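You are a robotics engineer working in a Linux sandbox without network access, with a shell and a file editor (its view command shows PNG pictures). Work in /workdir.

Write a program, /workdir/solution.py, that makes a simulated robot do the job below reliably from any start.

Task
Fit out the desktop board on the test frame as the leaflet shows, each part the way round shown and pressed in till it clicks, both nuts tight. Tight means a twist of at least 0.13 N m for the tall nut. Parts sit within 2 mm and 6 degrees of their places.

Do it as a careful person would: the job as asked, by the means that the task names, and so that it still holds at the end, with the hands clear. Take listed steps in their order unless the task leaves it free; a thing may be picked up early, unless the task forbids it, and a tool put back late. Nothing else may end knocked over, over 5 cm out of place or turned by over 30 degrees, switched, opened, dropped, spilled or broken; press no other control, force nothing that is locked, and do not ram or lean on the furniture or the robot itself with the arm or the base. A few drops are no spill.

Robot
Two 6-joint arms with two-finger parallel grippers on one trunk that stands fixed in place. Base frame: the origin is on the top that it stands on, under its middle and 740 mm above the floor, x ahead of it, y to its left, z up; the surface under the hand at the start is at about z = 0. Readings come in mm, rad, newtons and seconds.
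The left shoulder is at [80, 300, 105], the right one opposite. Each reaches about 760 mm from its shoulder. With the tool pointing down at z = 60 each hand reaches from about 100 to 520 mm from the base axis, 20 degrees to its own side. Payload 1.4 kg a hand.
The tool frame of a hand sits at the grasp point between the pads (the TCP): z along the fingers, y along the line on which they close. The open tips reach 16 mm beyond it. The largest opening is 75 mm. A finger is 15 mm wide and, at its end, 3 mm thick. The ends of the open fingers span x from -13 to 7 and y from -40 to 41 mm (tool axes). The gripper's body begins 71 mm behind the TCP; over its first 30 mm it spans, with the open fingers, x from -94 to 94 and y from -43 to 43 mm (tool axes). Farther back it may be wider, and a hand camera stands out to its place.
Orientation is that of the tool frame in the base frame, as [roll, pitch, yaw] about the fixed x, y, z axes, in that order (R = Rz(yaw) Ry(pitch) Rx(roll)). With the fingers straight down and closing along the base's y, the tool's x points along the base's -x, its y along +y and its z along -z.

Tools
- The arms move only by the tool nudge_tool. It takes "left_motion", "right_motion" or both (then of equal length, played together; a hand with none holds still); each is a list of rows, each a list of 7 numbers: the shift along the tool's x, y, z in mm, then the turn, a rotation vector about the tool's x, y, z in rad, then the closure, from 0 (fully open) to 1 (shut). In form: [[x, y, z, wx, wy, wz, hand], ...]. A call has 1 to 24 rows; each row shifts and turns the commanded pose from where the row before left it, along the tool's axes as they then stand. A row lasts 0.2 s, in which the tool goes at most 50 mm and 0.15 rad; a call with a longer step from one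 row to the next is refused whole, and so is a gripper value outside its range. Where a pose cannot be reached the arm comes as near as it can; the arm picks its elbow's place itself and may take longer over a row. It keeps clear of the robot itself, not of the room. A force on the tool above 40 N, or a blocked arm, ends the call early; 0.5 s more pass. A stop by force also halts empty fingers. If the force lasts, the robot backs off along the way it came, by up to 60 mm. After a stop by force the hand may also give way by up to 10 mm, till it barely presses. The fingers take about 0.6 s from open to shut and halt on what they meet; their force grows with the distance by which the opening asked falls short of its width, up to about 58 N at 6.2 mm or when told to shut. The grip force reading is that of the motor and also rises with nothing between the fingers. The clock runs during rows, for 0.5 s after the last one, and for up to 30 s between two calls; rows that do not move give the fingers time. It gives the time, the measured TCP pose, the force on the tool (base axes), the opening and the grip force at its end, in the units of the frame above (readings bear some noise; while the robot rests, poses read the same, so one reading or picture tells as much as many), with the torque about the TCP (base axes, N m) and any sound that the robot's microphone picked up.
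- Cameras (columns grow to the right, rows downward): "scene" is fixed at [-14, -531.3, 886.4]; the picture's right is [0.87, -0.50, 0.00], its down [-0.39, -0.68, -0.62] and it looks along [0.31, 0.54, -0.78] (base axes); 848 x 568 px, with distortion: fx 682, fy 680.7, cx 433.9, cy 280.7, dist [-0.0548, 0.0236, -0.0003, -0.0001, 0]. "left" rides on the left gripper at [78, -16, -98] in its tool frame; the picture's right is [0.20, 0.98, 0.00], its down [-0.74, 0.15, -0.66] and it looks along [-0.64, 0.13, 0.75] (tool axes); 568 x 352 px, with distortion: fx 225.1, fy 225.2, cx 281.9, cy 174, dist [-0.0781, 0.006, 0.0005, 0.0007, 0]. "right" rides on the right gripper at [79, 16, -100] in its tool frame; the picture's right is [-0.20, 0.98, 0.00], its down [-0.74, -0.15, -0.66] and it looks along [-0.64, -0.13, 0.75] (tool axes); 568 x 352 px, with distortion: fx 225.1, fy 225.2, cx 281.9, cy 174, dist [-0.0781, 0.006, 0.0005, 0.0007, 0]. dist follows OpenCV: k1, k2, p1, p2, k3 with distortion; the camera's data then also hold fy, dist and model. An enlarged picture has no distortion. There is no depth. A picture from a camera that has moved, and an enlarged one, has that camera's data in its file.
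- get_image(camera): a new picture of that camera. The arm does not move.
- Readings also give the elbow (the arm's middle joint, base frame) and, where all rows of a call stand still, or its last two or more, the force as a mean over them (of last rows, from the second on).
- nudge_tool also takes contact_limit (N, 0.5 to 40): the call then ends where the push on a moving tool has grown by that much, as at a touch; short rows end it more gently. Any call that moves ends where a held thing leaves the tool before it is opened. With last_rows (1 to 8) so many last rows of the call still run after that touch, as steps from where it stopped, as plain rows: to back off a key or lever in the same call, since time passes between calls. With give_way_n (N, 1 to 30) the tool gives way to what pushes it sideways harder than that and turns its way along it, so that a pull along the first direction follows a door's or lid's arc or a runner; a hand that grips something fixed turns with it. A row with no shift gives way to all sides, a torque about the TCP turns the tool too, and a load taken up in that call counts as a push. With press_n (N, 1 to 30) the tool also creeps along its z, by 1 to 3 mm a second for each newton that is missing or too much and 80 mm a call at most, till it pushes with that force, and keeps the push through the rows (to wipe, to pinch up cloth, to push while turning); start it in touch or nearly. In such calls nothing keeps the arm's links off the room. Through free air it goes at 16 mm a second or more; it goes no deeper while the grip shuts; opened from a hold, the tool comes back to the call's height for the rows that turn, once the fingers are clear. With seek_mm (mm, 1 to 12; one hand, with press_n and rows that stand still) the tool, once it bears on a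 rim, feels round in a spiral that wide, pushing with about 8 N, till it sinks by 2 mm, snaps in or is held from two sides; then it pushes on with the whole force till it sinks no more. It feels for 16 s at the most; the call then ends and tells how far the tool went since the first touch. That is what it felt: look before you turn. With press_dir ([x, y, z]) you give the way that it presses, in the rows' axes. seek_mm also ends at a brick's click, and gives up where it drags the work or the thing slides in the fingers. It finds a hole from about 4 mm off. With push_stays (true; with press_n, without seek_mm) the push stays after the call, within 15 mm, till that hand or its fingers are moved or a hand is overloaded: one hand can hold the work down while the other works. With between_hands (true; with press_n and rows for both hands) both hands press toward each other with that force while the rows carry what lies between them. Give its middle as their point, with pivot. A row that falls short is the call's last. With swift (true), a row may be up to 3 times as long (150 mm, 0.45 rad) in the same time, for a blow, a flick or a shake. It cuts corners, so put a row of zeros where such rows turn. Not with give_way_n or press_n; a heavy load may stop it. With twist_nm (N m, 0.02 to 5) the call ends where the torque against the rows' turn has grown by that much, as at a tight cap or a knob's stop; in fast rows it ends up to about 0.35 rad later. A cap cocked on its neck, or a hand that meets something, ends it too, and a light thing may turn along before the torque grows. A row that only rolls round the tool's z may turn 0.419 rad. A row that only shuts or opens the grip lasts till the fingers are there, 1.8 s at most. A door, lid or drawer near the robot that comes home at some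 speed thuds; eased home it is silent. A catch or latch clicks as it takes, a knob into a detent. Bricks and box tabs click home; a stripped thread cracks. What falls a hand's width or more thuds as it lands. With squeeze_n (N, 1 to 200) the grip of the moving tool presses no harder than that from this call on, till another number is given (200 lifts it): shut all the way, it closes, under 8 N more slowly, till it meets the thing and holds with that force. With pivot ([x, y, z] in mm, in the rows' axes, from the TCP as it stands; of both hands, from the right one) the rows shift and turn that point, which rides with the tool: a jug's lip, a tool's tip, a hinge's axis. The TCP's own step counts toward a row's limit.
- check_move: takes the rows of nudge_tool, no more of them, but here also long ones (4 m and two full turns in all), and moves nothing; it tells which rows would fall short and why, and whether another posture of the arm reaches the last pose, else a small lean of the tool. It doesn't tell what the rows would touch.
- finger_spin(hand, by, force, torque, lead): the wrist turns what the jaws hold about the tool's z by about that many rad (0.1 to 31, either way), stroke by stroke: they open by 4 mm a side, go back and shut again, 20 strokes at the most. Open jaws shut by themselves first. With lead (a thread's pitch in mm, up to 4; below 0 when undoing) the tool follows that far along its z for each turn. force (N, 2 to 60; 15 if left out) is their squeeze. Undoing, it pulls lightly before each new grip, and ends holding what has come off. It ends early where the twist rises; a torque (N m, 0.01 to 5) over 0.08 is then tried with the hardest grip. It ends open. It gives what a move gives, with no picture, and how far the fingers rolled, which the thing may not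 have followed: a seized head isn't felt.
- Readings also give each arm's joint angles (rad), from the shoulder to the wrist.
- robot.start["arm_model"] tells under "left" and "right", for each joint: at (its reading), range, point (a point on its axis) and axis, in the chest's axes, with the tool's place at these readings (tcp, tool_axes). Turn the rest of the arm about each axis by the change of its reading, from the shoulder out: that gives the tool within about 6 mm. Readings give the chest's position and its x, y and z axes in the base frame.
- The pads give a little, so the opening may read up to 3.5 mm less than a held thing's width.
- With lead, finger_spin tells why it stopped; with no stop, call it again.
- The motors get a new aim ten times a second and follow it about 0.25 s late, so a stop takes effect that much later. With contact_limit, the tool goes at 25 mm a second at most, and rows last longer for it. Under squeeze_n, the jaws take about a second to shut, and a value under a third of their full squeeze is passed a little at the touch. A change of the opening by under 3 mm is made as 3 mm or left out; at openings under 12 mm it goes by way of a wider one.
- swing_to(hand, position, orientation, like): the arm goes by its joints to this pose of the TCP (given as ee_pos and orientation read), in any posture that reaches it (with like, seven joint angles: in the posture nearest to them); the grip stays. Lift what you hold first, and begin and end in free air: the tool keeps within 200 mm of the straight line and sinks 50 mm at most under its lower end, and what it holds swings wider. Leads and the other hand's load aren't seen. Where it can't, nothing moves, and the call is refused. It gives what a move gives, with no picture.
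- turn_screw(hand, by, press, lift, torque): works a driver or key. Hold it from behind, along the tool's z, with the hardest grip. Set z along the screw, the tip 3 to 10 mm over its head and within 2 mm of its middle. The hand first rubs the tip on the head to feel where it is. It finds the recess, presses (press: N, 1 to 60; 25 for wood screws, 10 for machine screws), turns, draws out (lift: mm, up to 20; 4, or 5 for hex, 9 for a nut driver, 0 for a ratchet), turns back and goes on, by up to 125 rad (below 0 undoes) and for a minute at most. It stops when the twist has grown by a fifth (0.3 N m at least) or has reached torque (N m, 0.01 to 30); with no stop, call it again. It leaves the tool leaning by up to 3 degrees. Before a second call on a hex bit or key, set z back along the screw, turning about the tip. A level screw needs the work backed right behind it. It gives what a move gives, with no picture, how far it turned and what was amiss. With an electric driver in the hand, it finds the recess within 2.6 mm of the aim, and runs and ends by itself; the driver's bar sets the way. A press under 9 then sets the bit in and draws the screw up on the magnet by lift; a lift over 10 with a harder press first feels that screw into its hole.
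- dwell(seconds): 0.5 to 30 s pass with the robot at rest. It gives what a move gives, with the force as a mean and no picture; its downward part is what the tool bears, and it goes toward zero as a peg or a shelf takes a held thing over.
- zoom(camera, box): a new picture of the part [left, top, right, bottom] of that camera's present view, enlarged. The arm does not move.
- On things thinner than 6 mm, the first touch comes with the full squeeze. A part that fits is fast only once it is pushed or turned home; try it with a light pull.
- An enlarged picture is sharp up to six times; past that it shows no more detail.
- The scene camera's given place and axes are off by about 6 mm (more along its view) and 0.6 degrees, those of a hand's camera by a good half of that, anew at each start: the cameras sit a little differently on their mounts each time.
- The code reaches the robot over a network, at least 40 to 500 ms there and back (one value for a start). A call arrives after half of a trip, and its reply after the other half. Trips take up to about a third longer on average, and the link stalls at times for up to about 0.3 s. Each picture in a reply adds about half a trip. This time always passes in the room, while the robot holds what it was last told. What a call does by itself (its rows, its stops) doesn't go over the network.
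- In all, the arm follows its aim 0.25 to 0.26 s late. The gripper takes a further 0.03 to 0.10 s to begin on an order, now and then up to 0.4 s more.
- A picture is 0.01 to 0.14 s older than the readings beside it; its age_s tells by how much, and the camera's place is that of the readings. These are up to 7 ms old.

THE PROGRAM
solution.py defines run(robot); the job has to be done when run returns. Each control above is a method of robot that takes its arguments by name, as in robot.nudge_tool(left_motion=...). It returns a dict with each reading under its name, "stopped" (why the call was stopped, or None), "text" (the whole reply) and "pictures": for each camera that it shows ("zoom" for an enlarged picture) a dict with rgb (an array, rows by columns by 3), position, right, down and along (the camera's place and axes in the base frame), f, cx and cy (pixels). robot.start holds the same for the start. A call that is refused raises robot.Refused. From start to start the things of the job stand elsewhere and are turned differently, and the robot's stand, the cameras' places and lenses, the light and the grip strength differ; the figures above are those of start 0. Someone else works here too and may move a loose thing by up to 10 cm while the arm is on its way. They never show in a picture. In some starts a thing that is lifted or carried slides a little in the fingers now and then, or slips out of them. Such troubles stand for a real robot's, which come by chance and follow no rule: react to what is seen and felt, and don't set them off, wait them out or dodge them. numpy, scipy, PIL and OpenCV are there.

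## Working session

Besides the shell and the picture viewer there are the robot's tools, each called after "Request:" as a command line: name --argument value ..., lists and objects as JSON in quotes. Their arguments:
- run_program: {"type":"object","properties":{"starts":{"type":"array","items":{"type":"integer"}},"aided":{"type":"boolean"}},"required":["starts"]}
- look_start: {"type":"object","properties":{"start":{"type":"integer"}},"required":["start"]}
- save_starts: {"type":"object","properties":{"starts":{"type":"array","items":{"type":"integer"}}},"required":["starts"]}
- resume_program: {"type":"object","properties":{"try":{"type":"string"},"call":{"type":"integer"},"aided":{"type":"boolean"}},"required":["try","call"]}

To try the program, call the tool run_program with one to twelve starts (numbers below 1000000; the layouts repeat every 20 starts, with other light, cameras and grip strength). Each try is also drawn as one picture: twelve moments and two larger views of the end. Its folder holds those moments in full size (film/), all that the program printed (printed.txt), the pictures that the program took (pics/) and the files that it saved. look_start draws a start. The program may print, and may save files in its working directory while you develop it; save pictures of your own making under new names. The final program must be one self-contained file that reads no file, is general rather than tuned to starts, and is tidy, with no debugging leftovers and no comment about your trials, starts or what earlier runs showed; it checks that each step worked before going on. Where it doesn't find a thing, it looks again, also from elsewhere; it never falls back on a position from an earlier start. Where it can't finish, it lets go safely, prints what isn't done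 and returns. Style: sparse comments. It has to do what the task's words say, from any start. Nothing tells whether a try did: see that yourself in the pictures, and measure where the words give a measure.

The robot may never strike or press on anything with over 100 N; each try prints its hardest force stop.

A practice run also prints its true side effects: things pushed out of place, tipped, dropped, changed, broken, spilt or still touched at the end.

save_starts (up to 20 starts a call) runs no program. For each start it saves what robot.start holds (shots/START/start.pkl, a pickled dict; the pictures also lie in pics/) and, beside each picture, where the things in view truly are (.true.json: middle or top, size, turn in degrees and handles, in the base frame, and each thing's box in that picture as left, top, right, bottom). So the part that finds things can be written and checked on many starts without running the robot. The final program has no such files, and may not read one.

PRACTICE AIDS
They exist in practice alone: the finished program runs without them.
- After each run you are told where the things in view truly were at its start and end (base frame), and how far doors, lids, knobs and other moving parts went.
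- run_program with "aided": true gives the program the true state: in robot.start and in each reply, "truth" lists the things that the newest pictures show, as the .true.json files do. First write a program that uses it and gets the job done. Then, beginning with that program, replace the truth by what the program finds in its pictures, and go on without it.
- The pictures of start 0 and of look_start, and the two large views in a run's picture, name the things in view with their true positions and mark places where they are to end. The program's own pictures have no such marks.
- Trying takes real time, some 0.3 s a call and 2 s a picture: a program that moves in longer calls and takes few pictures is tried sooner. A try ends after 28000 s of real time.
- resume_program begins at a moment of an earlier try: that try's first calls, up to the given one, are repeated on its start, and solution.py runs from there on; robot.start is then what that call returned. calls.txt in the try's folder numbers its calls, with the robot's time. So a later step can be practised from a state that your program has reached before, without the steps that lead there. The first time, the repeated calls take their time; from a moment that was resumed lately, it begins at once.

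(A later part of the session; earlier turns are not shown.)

```bash
cd /workdir; ls; wc -l src/*.py dev/*.py
```

```text
dev
pics
runs
shots
solution.py
src
start0
   247 src/a_geom.py
   126 src/b_models.py
   165 src/c_parts.py
   239 src/d_vision.py
   225 src/e_find.py
   170 src/f_arm.py
   247 src/g_rig.py
    95 src/h_survey.py
   160 src/i_plan.py
   162 src/j_handle.py
   168 src/k_fit.py
   223 src/l_job.py
   128 dev/base.py
     6 dev/build.py
    18 dev/c1.py
    92 dev/cad.py
    67 dev/cad2.py
    25 dev/cal0.py
    31 dev/dbg.py
    32 dev/det.py
    17 dev/det2.py
     2 dev/ed.py
    62 dev/exp1.py
    27 dev/exp2.py
    23 dev/exp3.py
    49 dev/exp4.py
    31 dev/exp5.py
    21 dev/exp6.py
    22 dev/fake.py
    24 dev/fit8.py
    14 dev/fit_board.py
    38 dev/fit_board2.py
    16 dev/fit_finger.py
    32 dev/fit_parts.py
    11 dev/fv.py
    10 dev/fv2.py
    19 dev/gk.py
    37 dev/gk2.py
    22 dev/grip0.py
    57 dev/hooks.py
    23 dev/k0.py
    34 dev/k1.py
    18 dev/lg.py
    10 dev/mk_survey.py
    15 dev/mont.py
    18 dev/o1.py
    13 dev/ortho.py
    21 dev/pl.py
    11 dev/pl2.py
    13 dev/pl3.py
    19 dev/pl4.py
    45 dev/proxy.py
     9 dev/r1.py
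     6 dev/r2.py
    18 dev/rect.py
    56 dev/refit.py
     8 dev/rp1.py
     2 dev/rp2.py
    41 dev/sfm.py
    43 dev/sfm2.py
     6 dev/show.py
  2227 dev/sol.py
  1706 dev/sol_011.py
  1304 dev/sol_old.py
    19 dev/trk.py
  8845 total
```

```bash
cd /workdir; cat src/a_geom.py src/b_models.py src/c_parts.py
```

```text
"""Fits out the desktop board: model-based vision, self-calibration, planned grips and felt presses."""
import itertools
from contextlib import suppress
from functools import lru_cache

import cv2
import numpy as np
from scipy.optimize import least_squares
from scipy.spatial import cKDTree
from scipy.spatial.transform import Rotation

PI = np.pi
EX, EY, EZ = np.eye(3)


# ---------------------------------------------------------------- geometry

def spin(axis, a):
    """The turns by angles a about a main axis."""
    a, (i, j) = np.asarray(a, float), ((1, 2), (2, 0), (0, 1))[axis]
    R = np.zeros(a.shape + (3, 3))
    R[..., axis, axis] = 1
    R[..., i, i] = R[..., j, j] = np.cos(a)
    R[..., j, i] = np.sin(a)
    R[..., i, j] = -R[..., j, i]
    return R


def rx(a):
    return spin(0, a)


def ry(a):
    return spin(1, a)


def rz(a):
    return spin(2, a)


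def pose(R, p=(0, 0, 0)):
    T = np.zeros(np.broadcast_shapes(np.shape(R)[:-2], np.shape(p)[:-1]) + (4, 4))
    T[..., :3, :3], T[..., :3, 3], T[..., 3, 3] = R, p, 1
    return T


def shift(*p):
    return pose(np.eye(3), p[0] if len(p) == 1 else p)


def inv(T):
    R = np.swapaxes(T[..., :3, :3], -1, -2)
    return pose(R, -(R @ T[..., :3, 3:])[..., 0])


def app(T, P):
    return np.asarray(P, float) @ T[:3, :3].T + T[:3, 3]


def rmat(v):
    return cv2.Rodrigues(np.array(v, float))[0]


def rvec(R):
    s = np.array([R[2, 1] - R[1, 2], R[0, 2] - R[2, 0], R[1, 0] - R[0, 1]]) / 2
    c, n = (R[0, 0] + R[1, 1] + R[2, 2] - 1) / 2, np.linalg.norm(s)
    if c < -0.9:
        return Rotation.from_matrix(R[:3, :3]).as_rotvec()
    return s * np.arctan2(n, c) / n if n > 1e-12 else s


def step(x):
    return pose(rmat(x[3:6]), x[:3])


def twist(T):
    return np.r_[T[:3, 3], rvec(T)]


def rigid(T):
    """A pose freed of rounding errors."""
    return step(twist(T))


def norm(v):
    return float(np.linalg.norm(v))


def unit(v):
    return np.asarray(v, float) / max(norm(v), 1e-12)


def angle(a, b):
    return float(np.arccos(np.clip(unit(a) @ unit(b), -1, 1)))


def swing(a, b):
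    """The shortest turn that takes direction a to b."""
    axis = np.cross(a, b)
    if norm(axis) < 1e-9:
        axis = np.cross(a, EX if abs(unit(a)[0]) < 0.9 else EY)
    return rmat(unit(axis) * angle(a, b))


def turned(T, R, about):
    """Pose T turned by R (outer axes) about an outer point."""
    return pose(R, about - R @ about) @ T


def gap(A, B):
    return norm(A[:3, 3] - B[:3, 3]), norm(rvec(inv(A) @ B))


def blend(A, B, t):
    return pose(A[:3, :3] @ rmat(t * rvec(inv(A) @ B)), A[:3, 3] + t * (B[:3, 3] - A[:3, 3]))


# ---------------------------------------------------------------- solids

def loft(low, high, colour, top=None, round_=False, faint=False):
    """A convex solid between two polygons. Faint solids hide things but give no edges."""
    return [(np.array(low, float), np.array(high, float), colour, top or colour, round_, faint)]


def prism(outline, a0, a1, colour, axis=2, **style):
    return loft(np.insert(np.array(outline, float), axis, a0, 1), np.insert(np.array(outline, float), axis, a1, 1),
                colour, **style)


def block(x0, x1, y0, y1, z0, z1, colour, **style):
    return prism([(x0, y0), (x1, y0), (x1, y1), (x0, y1)], z0, z1, colour, **style)


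def box(x, y, sx, sy, z0, z1, colour, **style):
    return block(x - sx / 2, x + sx / 2, y - sy / 2, y + sy / 2, z0, z1, colour, **style)


def ring(x, y, d, n=20):
    a = np.arange(n) * 2 * PI / n
    return np.c_[x + d / 2 * np.cos(a), y + d / 2 * np.sin(a)]


def rod(x, y, d, z0, z1, colour, n=20, **style):
    return prism(ring(x, y, d, n), z0, z1, colour, round_=n > 8, **style)


def rounded(x, y, sx, sy, r):
    return [(x + np.sign(np.cos(a)) * (sx / 2 - r) + r * np.cos(a + d),
             y + np.sign(np.sin(a)) * (sy / 2 - r) + r * np.sin(a + d))
            for a in PI / 4 + np.arange(4) * PI / 2 for d in np.linspace(-PI / 4, PI / 4, 4)]


def taper(low, high, z0, z1, colour):
    return loft(np.insert(low, 2, z0, 1), np.insert(high, 2, z1, 1), colour, round_=True)


def wall(axis, a0, a1, inner, outer, z0, z1, bevel, colour, **style):
    """A wall along x (axis 0) or y, bevelled at the top of its inner side."""
    s = np.sign(outer - inner)
    return prism([(inner, z0), (outer, z0), (outer, z1), (inner + s * bevel, z1), (inner, z1 - bevel)],
                 a0, a1, colour, axis, **style)


def slab(outline, y0, y1, colour, **style):
    return prism(outline, y0, y1, colour, 1, **style)


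def pocket(x, y, sx, sy, ix, iy, z0, z1, bevel, colour, **style):
    return sum((wall(0, x - sx / 2, x + sx / 2, y + s * iy / 2, y + s * sy / 2, z0, z1, bevel, colour, **style)
                + wall(1, y - sy / 2, y + sy / 2, x + s * ix / 2, x + s * sx / 2, z0, z1, bevel, colour, **style)
                for s in (-1, 1)), [])


class Shape:
    """A union of convex solids, with its faces and edges. A shiny one shows no reliable colours."""

    def __init__(self, solids, shiny=False):
        self.solids, self.shiny = solids, shiny
        V, N, D, colours, E, faces, smooth, spans = [], [], [], [], [], [], [], []
        v0 = f0 = 0
        for low, high, colour, top, round_, faint in solids:
            n, P = len(low), np.vstack([low, high])
            i, j = np.arange(n), (np.arange(n) + 1) % n
            normals = np.vstack([np.cross(high[j] - low[i], high[i] - low[j]),
                                 np.cross(low[n // 3] - low[0], low[2 * n // 3] - low[0]),
                                 np.cross(high[n // 3] - high[0], high[2 * n // 3] - high[0])])
            points = np.vstack([(low[i] + low[j] + high[i] + high[j]) / 4, low.mean(0), high.mean(0)])
            normals *= np.sign(np.sum(normals * (points - P.mean(0)), 1))[:, None]
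            normals /= np.maximum(np.linalg.norm(normals, axis=1), 1e-12)[:, None]
            V.append(P)
            N.append(normals)
            D.append(np.sum(normals * points, 1))
            colours += [colour] * (n + 1) + [top]
            if not faint:
                E.append(v0 + np.vstack([np.c_[i, j], np.c_[i, j] + n, np.c_[j, j + n]]))
                faces.append(f0 + np.vstack([np.c_[i, 0 * i + n], np.c_[i, 0 * i + n + 1], np.c_[i, j]]))
                smooth += [False] * (2 * n) + [round_] * n
            spans.append((v0, v0 + 2 * n, f0, f0 + n + 2))
            v0, f0 = v0 + 2 * n, f0 + n + 2
        self.V, self.N, self.D = np.vstack(V), np.vstack(N), np.concatenate(D)
        self.colours = np.array(colours, float)
        self.E = np.vstack(E) if E else np.zeros((0, 2), int)
        self.faces = np.vstack(faces) if E else np.zeros((0, 2), int)
        self.smooth = np.array(smooth, bool)
        self.spans = np.array(spans)
        self.starts = self.spans[:, 0]
        self.lows, self.highs = np.minimum.reduceat(self.V, self.starts), np.maximum.reduceat(self.V, self.starts)
        self.low, self.high = self.V.min(0), self.V.max(0)
        self.centre, self.radius = (self.low + self.high) / 2, norm(self.high - self.low) / 2

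    @lru_cache(maxsize=64)
    def cloud(self, spacing):
        """Points all over the surface."""
        points = []
        for low, high, *_ in self.solids:
            for i in range(len(low)):
                a, b, c, d = low[i], low[i - 1], high[i], high[i - 1]
                for p, q, r, s in (a, b, c, d), (a, b, *[low.mean(0)] * 2), (c, d, *[high.mean(0)] * 2):
                    u = np.linspace(0, 1, int(max(norm(q - p), norm(s - r)) / spacing) + 2)[:, None, None]
                    v = np.linspace(0, 1, int(max(norm(r - p), norm(s - q)) / spacing) + 2)[:, None]
                    points.append(((p + u * (q - p)) * (1 - v) + (r + u * (s - r)) * v).reshape(-1, 3))
        points = np.vstack(points)
        points = points[np.argsort(-np.linalg.norm(points - self.centre, axis=1))]
        return points[np.unique(np.round(points / spacing), axis=0, return_index=True)[1]]

    def distance(self, P, reach):
        """How near points P come, up to reach; below zero if one lies inside."""
        P = P[np.all((P > self.low - reach) & (P < self.high + reach), 1)]
        if not len(P):
            return reach
        spans = self.spans[np.all((self.lows < P.max(0) + reach) & (self.highs > P.min(0) - reach), 1), 2:]
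        if not len(spans):
            return reach
        counts = spans[:, 1] - spans[:, 0]
        firsts = np.cumsum(counts) - counts
        faces = np.arange(counts.sum()) + np.repeat(spans[:, 0] - firsts, counts)
        return min(reach, float(np.maximum.reduceat(P @ self.N[faces].T - self.D[faces], firsts, 1).min()))


def clearance(P, scene, reach):
    """How near points P come to a scene, a list of shapes with their poses."""
    low, high = P.min(0), P.max(0)
    for shape, T in scene:
        centre = app(T, shape.centre)
        if norm(centre - np.clip(centre, low, high)) < shape.radius + reach:
            reach = min(reach, shape.distance((P - T[:3, 3]) @ T[:3, :3], max(reach, 0.0)))
    return reach


# ---------------------------------------------------------------- models
# The world frame sits on the middle of the board's top, with the robot's axes. Millimetres throughout.

TABLE_Z, MAT_Z = -29.5, -21.5
BLUE, GREEN, MAT, PINK = (.27, .43, .66), (.33, .58, .36), (.45, .64, .51), (.9, .68, .72)
RED, ORANGE, YELLOW, GOLD = (.85, .28, .24), (.9, .6, .2), (.95, .75, .2), (.85, .75, .42)
WHITE, CREAM, STEEL, GREY = (.9, .88, .85), (.88, .85, .72), (.75, .73, .7), (.62, .62, .63)
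SLATE, BROWN, DARK, BLACK = (.47, .46, .45), (.4, .3, .22), (.27, .27, .28), (.14, .14, .14)
CORNERS = list(itertools.product((-1, 1), repeat=2))
CPU_X, CPU_Y, STUD_Y = 8, -18, (-58, 22)
MAT_X, MAT_SIZE = -10, (280, 760)


def board_model():
    solids = prism(rounded(0, 0, 170, 202, 3), -1.6, 0, BLUE, round_=True)
    solids += prism(rounded(0, 0, 200, 236, 7.5), -18.2, -10.7, GREY, round_=True)
    solids += box(CPU_X, CPU_Y, 43.8, 43.8, 0, 4, DARK) + box(CPU_X, CPU_Y, 31, 31, 4, 4.05, GOLD)
    for u, v in CORNERS:
        solids += wall(0, CPU_X + u * 10.1, CPU_X + u * 21.9, CPU_Y + v * 19, CPU_Y + v * 21.9, 4, 6.6, 1.2, DARK)
        solids += wall(1, CPU_Y + v * 10.1, CPU_Y + v * 21.9, CPU_X + u * 19, CPU_X + u * 21.9, 4, 6.6, 1.2, DARK)
        solids += rod(80 * u, 96 * v, 5.3, 0, 0.6, STEEL, 12)
    solids += prism([(-22, 12), (-12.8, 12), (-22, 2.8)], 0, 0.05, ORANGE) + box(30, -80.5, 10, 3, 0, 0.05, ORANGE)
    for y in STUD_Y:
        solids += rod(CPU_X, y, 7, 0, 7.5, STEEL, 12, faint=True) + rod(CPU_X, y, 4, 7.5, 18.7, STEEL, 12)
        solids += taper(ring(CPU_X, y, 4, 12), ring(CPU_X, y, 2.2, 12), 18.7, 19.9, STEEL)
    for x in -46, -71:
        solids += box(x, -24, 1.8, 133.4, 0, 1, DARK, faint=True)
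        for s in -1, 1:
            solids += wall(1, -90.7, 42.7, x + s * 0.9, x + s * 3.5, 0, 7.45, 1.2, WHITE)
            solids += wall(0, x - 3.45, x + 3.45, s * 66.7 - 24, s * 72.85 - 24, 0, 17.1, 2.7, CREAM)
    for *size, height, colour in ((8, 66, 89.4, 7.2, 85, 1.95, 9.6, ORANGE), (38, 92, 29.5, 7.2, 24.5, 1.95, 9.6, WHITE),
                                  (68, 25, 8.55, 14.5, 4.6, 10.5, 9.1, CREAM), (30, -90, 56, 14, 51.3, 9.4, 11.05, WHITE),
                                  (68, -38, 8.6, 16, 5.3, 12.7, 12.5, (.5, .55, .6))):
        solids += pocket(*size, 0, height, 1.2, colour) + box(*size[:2], *size[4:], 0, 2, DARK, faint=True)
    solids += box(-52, 84, 22, 22, 0, 4.45, WHITE)
    for y in range(-44, 7, 10):
        solids += box(44, y, 7.6, 7.6, 0, 5.5, SLATE)
    for x, y in (52, 44), (42, 44), (72, -6), (56, -68), (46, -68):
        solids += rod(x, y, 6.5, 0, 7.55, (.5, .58, .7), 12, top=WHITE)
    for x, y in (53.2, 16.9), (28.6, 41.6), (-69.8, 86.3), (70.7, 79.1):
        solids += box(x, y, 7.1, 7.1, 0, 0.8, DARK)
    return solids


def bench_model():
    """The mat with the test frame's foot and the holders."""
    solids = prism(rounded(MAT_X, 0, *MAT_SIZE, 8), TABLE_Z, MAT_Z, BROWN, top=MAT, round_=True)
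    solids += box(0, 0, 208, 246, MAT_Z, -17.5, DARK, faint=True)
    for u, v in CORNERS:
        solids += box(91 * u, 123 * v, 33, 8, MAT_Z, -12, DARK, faint=True)
    for *size, top in ((15, 250, 19.4, 145.6, 8.2, 133.9, -8.4), (-35, 250, 19.4, 145.6, 8.2, 133.9, -8.4),
                       (60, -315, 63.5, 21.5, 51.4, 9.3, -13), (-70, -315, 17.3, 24.7, 5.3, 12.5, -12.5),
                       (-70, -245, 16.6, 22.5, 4.6, 10.6, -14.5)):
        solids += pocket(*size, MAT_Z, top, 0.5, PINK)
    for *size, top in ((20, -180, 96, 14, -14.5), (10, -187, 50, 7.5, -8.3), (60, -250, 37, 14, -14.5),
                       (-95, 175, 24, 24, -13.5)):
        solids += box(*size, MAT_Z, top, PINK, faint=True)
    for y in 250, 305:
        solids += rod(-95, y, 3.3, MAT_Z, -9.5, STEEL, 12)
    return solids + box(-137.2, 317, 14.1, 82, MAT_Z, MAT_Z + 0.05, CREAM, faint=True)


def room_model():
    """The table, and the space behind the mat where the leaflet stands."""
    return (block(-600, 600, -900, 900, TABLE_Z - 200, TABLE_Z, SLATE, faint=True),
            slab([(150, TABLE_Z), (600, TABLE_Z), (600, 250), (240, 250)], -900, 900, WHITE, faint=True))


def stand_model():
    """The robot's own fixed parts, in its base frame."""
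    solids = rod(15, 0, 150, 0, 90, GREY, 8, faint=True) + rod(15, 0, 80, 90, 900, GREY, 8, faint=True)
    for y in -300, 300:
        solids += box(60, y, 76, 205, 0, 22, DARK, faint=True) + rod(60, y, 100, 22, 135, DARK, 8, faint=True)
    return solids


FINGER = ((16, 6, -4.6, 0, 2.6), (8, 6.5, -12.2, 0, 3.9), (-2, 6.5, -20.8, 0.1, 5.55), (-14, 6.5, -31.9, 0.95, 8.15),
          (-28, 6.5, -44.1, 1.7, 14.15), (-42, 6.5, -62.7, 2.85, 19.9), (-52, 6.5, -95, 3, 25), (-67, 6.5, -95, 3, 25))
TIP = FINGER[0][0]


def finger_model(side, opening, sweep=0.0):
    cuts = [[(x, side * (opening / 2 + y), z)
             for x, y in ((front, inner), (back, inner), (back, outer + sweep), (front, outer + sweep))]
            for z, front, back, inner, outer in FINGER]
    return sum((loft(a, b, BLACK, faint=b[0][2] < -42) for a, b in zip(cuts, cuts[1:])), [])


def body_model(side):
    y = 16 * side
    return (block(-95, 14, -47, 47, -86, -59, BLACK, faint=True) + rod(-44, 0, 62, -145, -86, BLACK, 8, faint=True)
            + block(-97, -73, -22, 22, -112, -86, BLACK, faint=True)
            + block(-15, 75, min(y, 0) - 6, max(y, 0) + 6, -122, -108, BLACK, faint=True)
            + block(73, 105, y - 16, y + 16, -127, -91, BLACK, faint=True))


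@lru_cache(maxsize=256)
def hand_model(side, opening, own=False, slack=0.0):
    """A gripper in its tool frame, with the room it takes to open by slack; for its own camera, without the camera."""
    return Shape(finger_model(-1, opening, slack / 2) + finger_model(1, opening, slack / 2)
                 + body_model(side)[:1 if own else None])


def finger_cloud():
    finger = Shape(finger_model(1, 0))
    return np.vstack([P[(P[:, 2] > z0) & (P[:, 2] <= z1)] for P, z0, z1 in (
        (finger.cloud(2.5), 4, 99), (finger.cloud(5), -25, 4), (finger.cloud(11), -99, -25))])


BOARD, BENCH, STAND = Shape(board_model()), Shape(bench_model()), Shape(stand_model())
TABLE, BACKDROP = map(Shape, room_model())
FIXTURES, HOLDERS = Shape(BOARD.solids + BENCH.solids), Shape(BENCH.solids[1:])
FINGER_CLOUD, BODY_CLOUD = finger_cloud(), {side: Shape(body_model(side)).cloud(14) for side in (-1, 1)}
HERE = np.eye(4)


def hand_cloud(side, opening):
    finger = FINGER_CLOUD + opening / 2 * EY
    return np.vstack([finger, finger * [1, -1, 1], BODY_CLOUD[side]])


def ground(x, y):
    on_mat = (abs(x - MAT_X) < MAT_SIZE[0] / 2) & (abs(y) < MAT_SIZE[1] / 2)
    return np.where((abs(x) < 90) & (abs(y) < 106), 2, np.where(on_mat, MAT_Z, TABLE_Z))


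# ---------------------------------------------------------------- parts
# A part's frame has the axes that it has when fitted, and sits at the middle of its foot.

UP, DOWN, FACES, ENDS = np.eye(3), rx(PI), [rx(PI / 2), rx(-PI / 2)], [ry(PI / 2), ry(-PI / 2)]
LEVEL = rz(np.arange(12) * PI / 12)[..., 0]


class Grip:
    """A way to hold a part: the tool's pose G in the part's frame, and the width between the pads."""

    def __init__(self, G, width, cost, fits, least, plain=None):
        self.G, self.width, self.cost, self.fits, self.least, self.plain = G, width, cost, fits, least, plain or self

    def moved(self, G):
        return Grip(G, self.width, self.cost, self.fits, self.least, self.plain)


def pinches(point, axes, width, reaches=(8, 4.5), cost=0.0, fits=False, least=None):
    """Grips from all round a closing axis, whose fingertips reach so far beyond the point."""
    grips = []
    for y, k, reach, flip in itertools.product(np.reshape(axes, (-1, 3)), range(24), reaches, (1, -1)):
        z = rmat(y * k * PI / 12) @ (EY if y[2] else -EZ)
        G = pose(np.c_[np.cross(flip * y, z), flip * y, z], point) @ shift(1, 0, reach - TIP)
        grips.append(Grip(G, width, cost + 0.08 * (reaches[0] - reach), fits, least or width))
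    return grips


class Part:
    """A thing to fit, at one of its seats; its foot meets the socket entry mm above the seat.

    It looks alike when turned about z by one of its turns. Rests are the ways it may lie, holders where it may stand.
    A part that snaps is pressed home in one of its holds; the others are pressed on their top.
    """
    name, solids, grips, seats, rests, holders, holds = "", [], [], [], [UP], [], []
    turns, entry, lean, drop, rolls, shiny, snaps = 1, 0.0, 0.7, 0.0, [0], False, True

    def __init__(self):
        self.shape, self.twins = Shape(self.solids, self.shiny), pose(rz(np.arange(self.turns) * 2 * PI / self.turns))
        self.T = self.spread = self.seat = self.holder = self.in_hand = self.grip = None
        self.sole = self.shape.V[self.shape.V[:, 2] < 0.1] * (self.turns < 8)
        self.guesses, self.lost, self.clicked, self.done = [], False, False, False

    def above(self, height):
        return self.seat @ shift(0, 0, height)

    @property
    def now(self):
        return self.T if self.holder is None else self.holder.tool @ self.in_hand

    def offset(self):
        """How far the foot is beside its seat and above it, and how much the part leans."""
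        T = max((inv(self.seat) @ self.T @ twin for twin in self.twins), key=lambda T: T[0, 0])
        miss = app(T, self.sole) - self.sole
        return np.hypot(miss[:, 0], miss[:, 1]).max(), miss[:, 2].max(), angle(T[:3, 2], EZ)

    def entered(self):
        aside, above, lean = self.offset()
        return aside < 1.7 and above < self.entry - 0.7 and lean < 0.14

    def outline(self, T=None):
        return app(self.now if T is None else T, self.shape.cloud(self.shape.radius / 2))


class Processor(Part):
    name, seats, holders, entry = "processor", [(CPU_X, CPU_Y, 4)], [(-95, 175, -13.5)], 2.6
    solids = (prism([(-18.75, -18.75), (18.75, -18.75), (18.75, 18.75), (-12.75, 18.75), (-18.75, 12.75)], 0, 1.4, GREEN)
              + prism([(-12.75, 18.75), (-18.75, 12.75), (-18.75, 7.75), (-7.75, 18.75)], 1.4, 1.45, ORANGE)
              + prism(rounded(1, -1, 28.1, 28.1, 3), 1.4, 3.95, STEEL, round_=True))
    grips, drop, snaps = pinches((0, 0, 0.6), [EX, EY], 37.5, (1.6,), fits=True), 1.5, False


class Cooler(Part):
    name, seats, turns, entry, snaps = "cooler", [(CPU_X, CPU_Y, 8.2)], 2, 11, False
    solids = box(0, 0, 54, 54, 0, 30, STEEL, top=GREY) + box(0, 0, 16, 94, 0.15, 3.05, STEEL)
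    for y in -40, 40:
        solids += rod(0, y, 5.1, 3.05, 3.1, DARK, 12)
    for u, v in CORNERS:
        solids += box(22.6 * u, 26.2 * v, 8.6, 1.5, 30, 34, DARK) + box(26.2 * u, 22.6 * v, 1.5, 8.6, 30, 34, DARK)
    grips = pinches((0, 0, 23), EX, 54, (7,), fits=True) + pinches((0, 0, 23), EY, 54, (7,), 0.3, True)


class Nut(Part):
    name, seats, turns, entry, lean, shiny = "nut", [(CPU_X, y, 11.2) for y in STUD_Y], 24, 8.7, 0.2, True
    rests, holders, snaps = [ry(1.5), ry(1.25), ry(1.8), UP, DOWN], [(-95, y, MAT_Z) for y in (250, 305)], False
    solids = rod(0, 0, 11, 0, 32, STEEL) + rod(0, 0, 17.8, 32, 43.9, STEEL) + rod(0, 0, 4.7, -0.05, 43.95, DARK, 12)
    grips = (pinches((0, 0, 38), LEVEL, 17.8, (7, 4.5), fits=True) + pinches((0, 0, 22), LEVEL, 11, (8, 4.5, 3))
             + pinches((0, 0, 13), LEVEL, 11, (8, 4.5, 3), 0.2))


class Fan(Part):
    name, seats, turns, entry = "fan", [(CPU_X, CPU_Y, 38.2)], 4, 3.8
    solids = (prism(rounded(0, 0, 50, 50, 3), 0, 15, BLACK, top=(.2, .2, .2), round_=True)
              + rod(0, 0, 46.8, 15, 15.03, BLACK, 28) + rod(0, 0, 19.1, 15, 15.06, RED))
    grips, snaps = pinches((0, 0, 9.5), [EX, EY], 50, (5.5,), fits=True), False


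class Memory(Part):
    name, seats, entry = "memory stick", [(-46, -24, 1.5), (-71, -24, 1.5)], 15.6
    rests, holders = ENDS, [(x, 250, MAT_Z) for x in (15, -35)]
    holds = [pinches((0, y, 24), EX, 6.6, (7,)) for y in (-53, 53)]
    solids = (box(0, 0, 1.3, 133, 0, 31, GREEN) + box(0, 0, 6.6, 126, 7.3, 32, RED)
              + box(0, 37, 5.5, 38.2, 32, 32.05, WHITE) + box(0, 37, 6.7, 38.2, 13.2, 27.1, WHITE))
    grips = pinches((0, 0, 24), EX, 6.6, (8,), fits=True) + pinches((0, 0, 16), EZ, 32, (4,), 1.0)
    for y in -35, 35:
        grips += pinches((0, y, 24), EX, 6.6, (8,), 0.4) + pinches((0, y, 16), EZ, 32, (4, 2.5), 1.2)


class Power(Part):
    name, seats, rests, holders, entry = "power module", [(30, -90, 2)], [UP] + FACES, [(60, -315, MAT_Z)], 9
    solids = (prism([(-25.5, -4.2), (25.5, -4.2), (25.5, 4.2), (-21.8, 4.2), (-25.5, 0.5)], 0, 9.25, WHITE)
              + box(0, 0, 52, 11.2, 9.25, 15, WHITE) + block(-23, 23, -5.35, -1.2, 15, 37.9, BLACK)
              + prism(rounded(0, 2.6, 40.4, 5.3, 2.2), 15, 35.9, ORANGE, round_=True))
    grips = (pinches((0, 0, 28), EY, 10.6, (8,), fits=True) + pinches((0, -3, 28), EX, 46, (6, 2.5), 0.5, True)
             + pinches((0, 0, 9), EX, 52, (7, 4, 2.5), 0.2))
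    for x in -15, 15:
        grips += pinches((x, 0, 9), EY, 11, (6,), 0.4) + pinches((x, -2.5, 19), EZ, 38, (6, 2.5), 0.8)


class Boot(Part):
    name, seats, rests, holders, turns, entry = "boot stick", [(68, -38, 3)], ENDS[:1], [(-70, -315, MAT_Z)], 2, 9.5
    waist, cap = rounded(0, 0, 9, 18, 2.9), rounded(0, 0, 6.6, 15.6, 1.7)
    solids = (box(0, 0, 4.55, 12, 0, 9.9, STEEL) + taper(cap, waist, 9.9, 11.1, YELLOW)
              + taper(waist, waist, 11.1, 46.75, YELLOW) + taper(waist, cap, 46.75, 48, YELLOW))
    grips = (pinches((0, 0, 39), EX, 9, (8,), fits=True) + pinches((0, 0, 39), EY, 18, (8, 3.5), 0.3, True)
             + pinches((0, 0, 18), EX, 9, cost=0.3) + pinches((0, 0, 18), EY, 18, (8, 3.5), 0.3))


class Beeper(Part):
    name, seats, holders, turns, entry = "beeper", [(68, 25, 1)], [(-70, -245, MAT_Z)], 2, 8
    rests = [ry(lean) @ rz(roll) for lean in (1.35, 1.57, 1.9) for roll in (0, 0.8, 1.6, 2.4)] + [UP, DOWN]
    rolls = np.arange(4) * PI / 4
    solids = box(0, 0, 4, 9.9, 0, 11.6, BLACK) + rod(0, 0, 12, 11.6, 22.5, BLACK) + rod(0, 0, 2.5, 22.5, 22.55, WHITE, 12)
    grips = (pinches((0, 0, 17.5), LEVEL, 12, (4.5,), fits=True) + pinches((0, 0, 17.5), LEVEL, 12, (3,), 0.2)
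             + pinches((0, 0, 4.3), LEVEL, 10.8, (4, 2.5), 0.2, least=4))


class Graphics(Part):
    name, seats, rests, holders, entry = "graphics card", [(8, 66, 2.5)], FACES, [(20, -180, MAT_Z)], 7.1
    solids = (block(-42, 28.6, -0.8, 0.8, 0, 5.4, GOLD) + block(31.4, 42, -0.8, 0.8, 0, 5.4, GOLD)
              + box(0, 0, 84, 1.6, 5.4, 7.8, GREEN) + block(-72.2, 68, -0.8, 0.8, 7.8, 60, GREEN)
              + block(-44.4, 27.7, -10.7, -0.8, 14, 56.7, BLACK) + block(56, 68, -9.2, -0.8, 19.7, 45.8, BLUE)
              + block(68, 69.3, -15.3, 1.2, 7.9, 67.7, STEEL))
    grips = pinches((0, -4.95, 49), EY, 11.5, (8,), fits=True) + pinches((-8, -4.95, 21), EY, 11.5, (8,), 0.3)
    for x in -28, -8, 15:
        grips += pinches((x, 0, 30), EZ, 60, (6, 3), 0.6) + pinches((x, -7, 35.3), EZ, 42.7, (4.5,), 0.3)
    for x in -58, 42:
        grips += pinches((x, 0, 50), EY, 1.6, (8,), 1.0)
    grips += pinches((-57, 0, 33.9), EZ, 52.2, (6, 3), 1.8)
    holds = [pinches((x, -4.95, 49), EY, 11.5, (8,)) for x in (-28, 20)]


class Tester(Part):
    name, seats, rests, holders, entry = "test card", [(38, 92, 2.7)], FACES, [(60, -250, MAT_Z)], 7.2
    solids = (block(-12, 2.75, -0.8, 0.8, 0, 5.2, GOLD) + block(5.3, 12, -0.8, 0.8, 0, 5.2, GOLD)
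              + box(0, 0, 24, 1.6, 5.2, 7.75, RED) + slab(rounded(-2, 31.6, 56, 47.7, 2), -0.8, 0.8, RED, round_=True)
              + block(-16, 12, -7.1, -0.8, 33.7, 52.5, BLACK) + block(-12, 8, -2, -0.8, 12.3, 28.2, BLACK))
    grips = (pinches((0, -3.15, 45), EY, 7.9, (8,), fits=True) + pinches((-2, -0.6, 20), EY, 2.8, (7,), 0.4)
             + pinches((-4, 0, 27.7), EZ, 55.5, (5, 2.5), 1.0))
    for z in 18, 32:
        grips += pinches((-2, 0, z), EX, 56, (5, 2.5), 0.6)


KINDS = Processor, Cooler, Nut, Nut, Fan, Memory, Memory, Power, Boot, Beeper, Graphics, Tester
```

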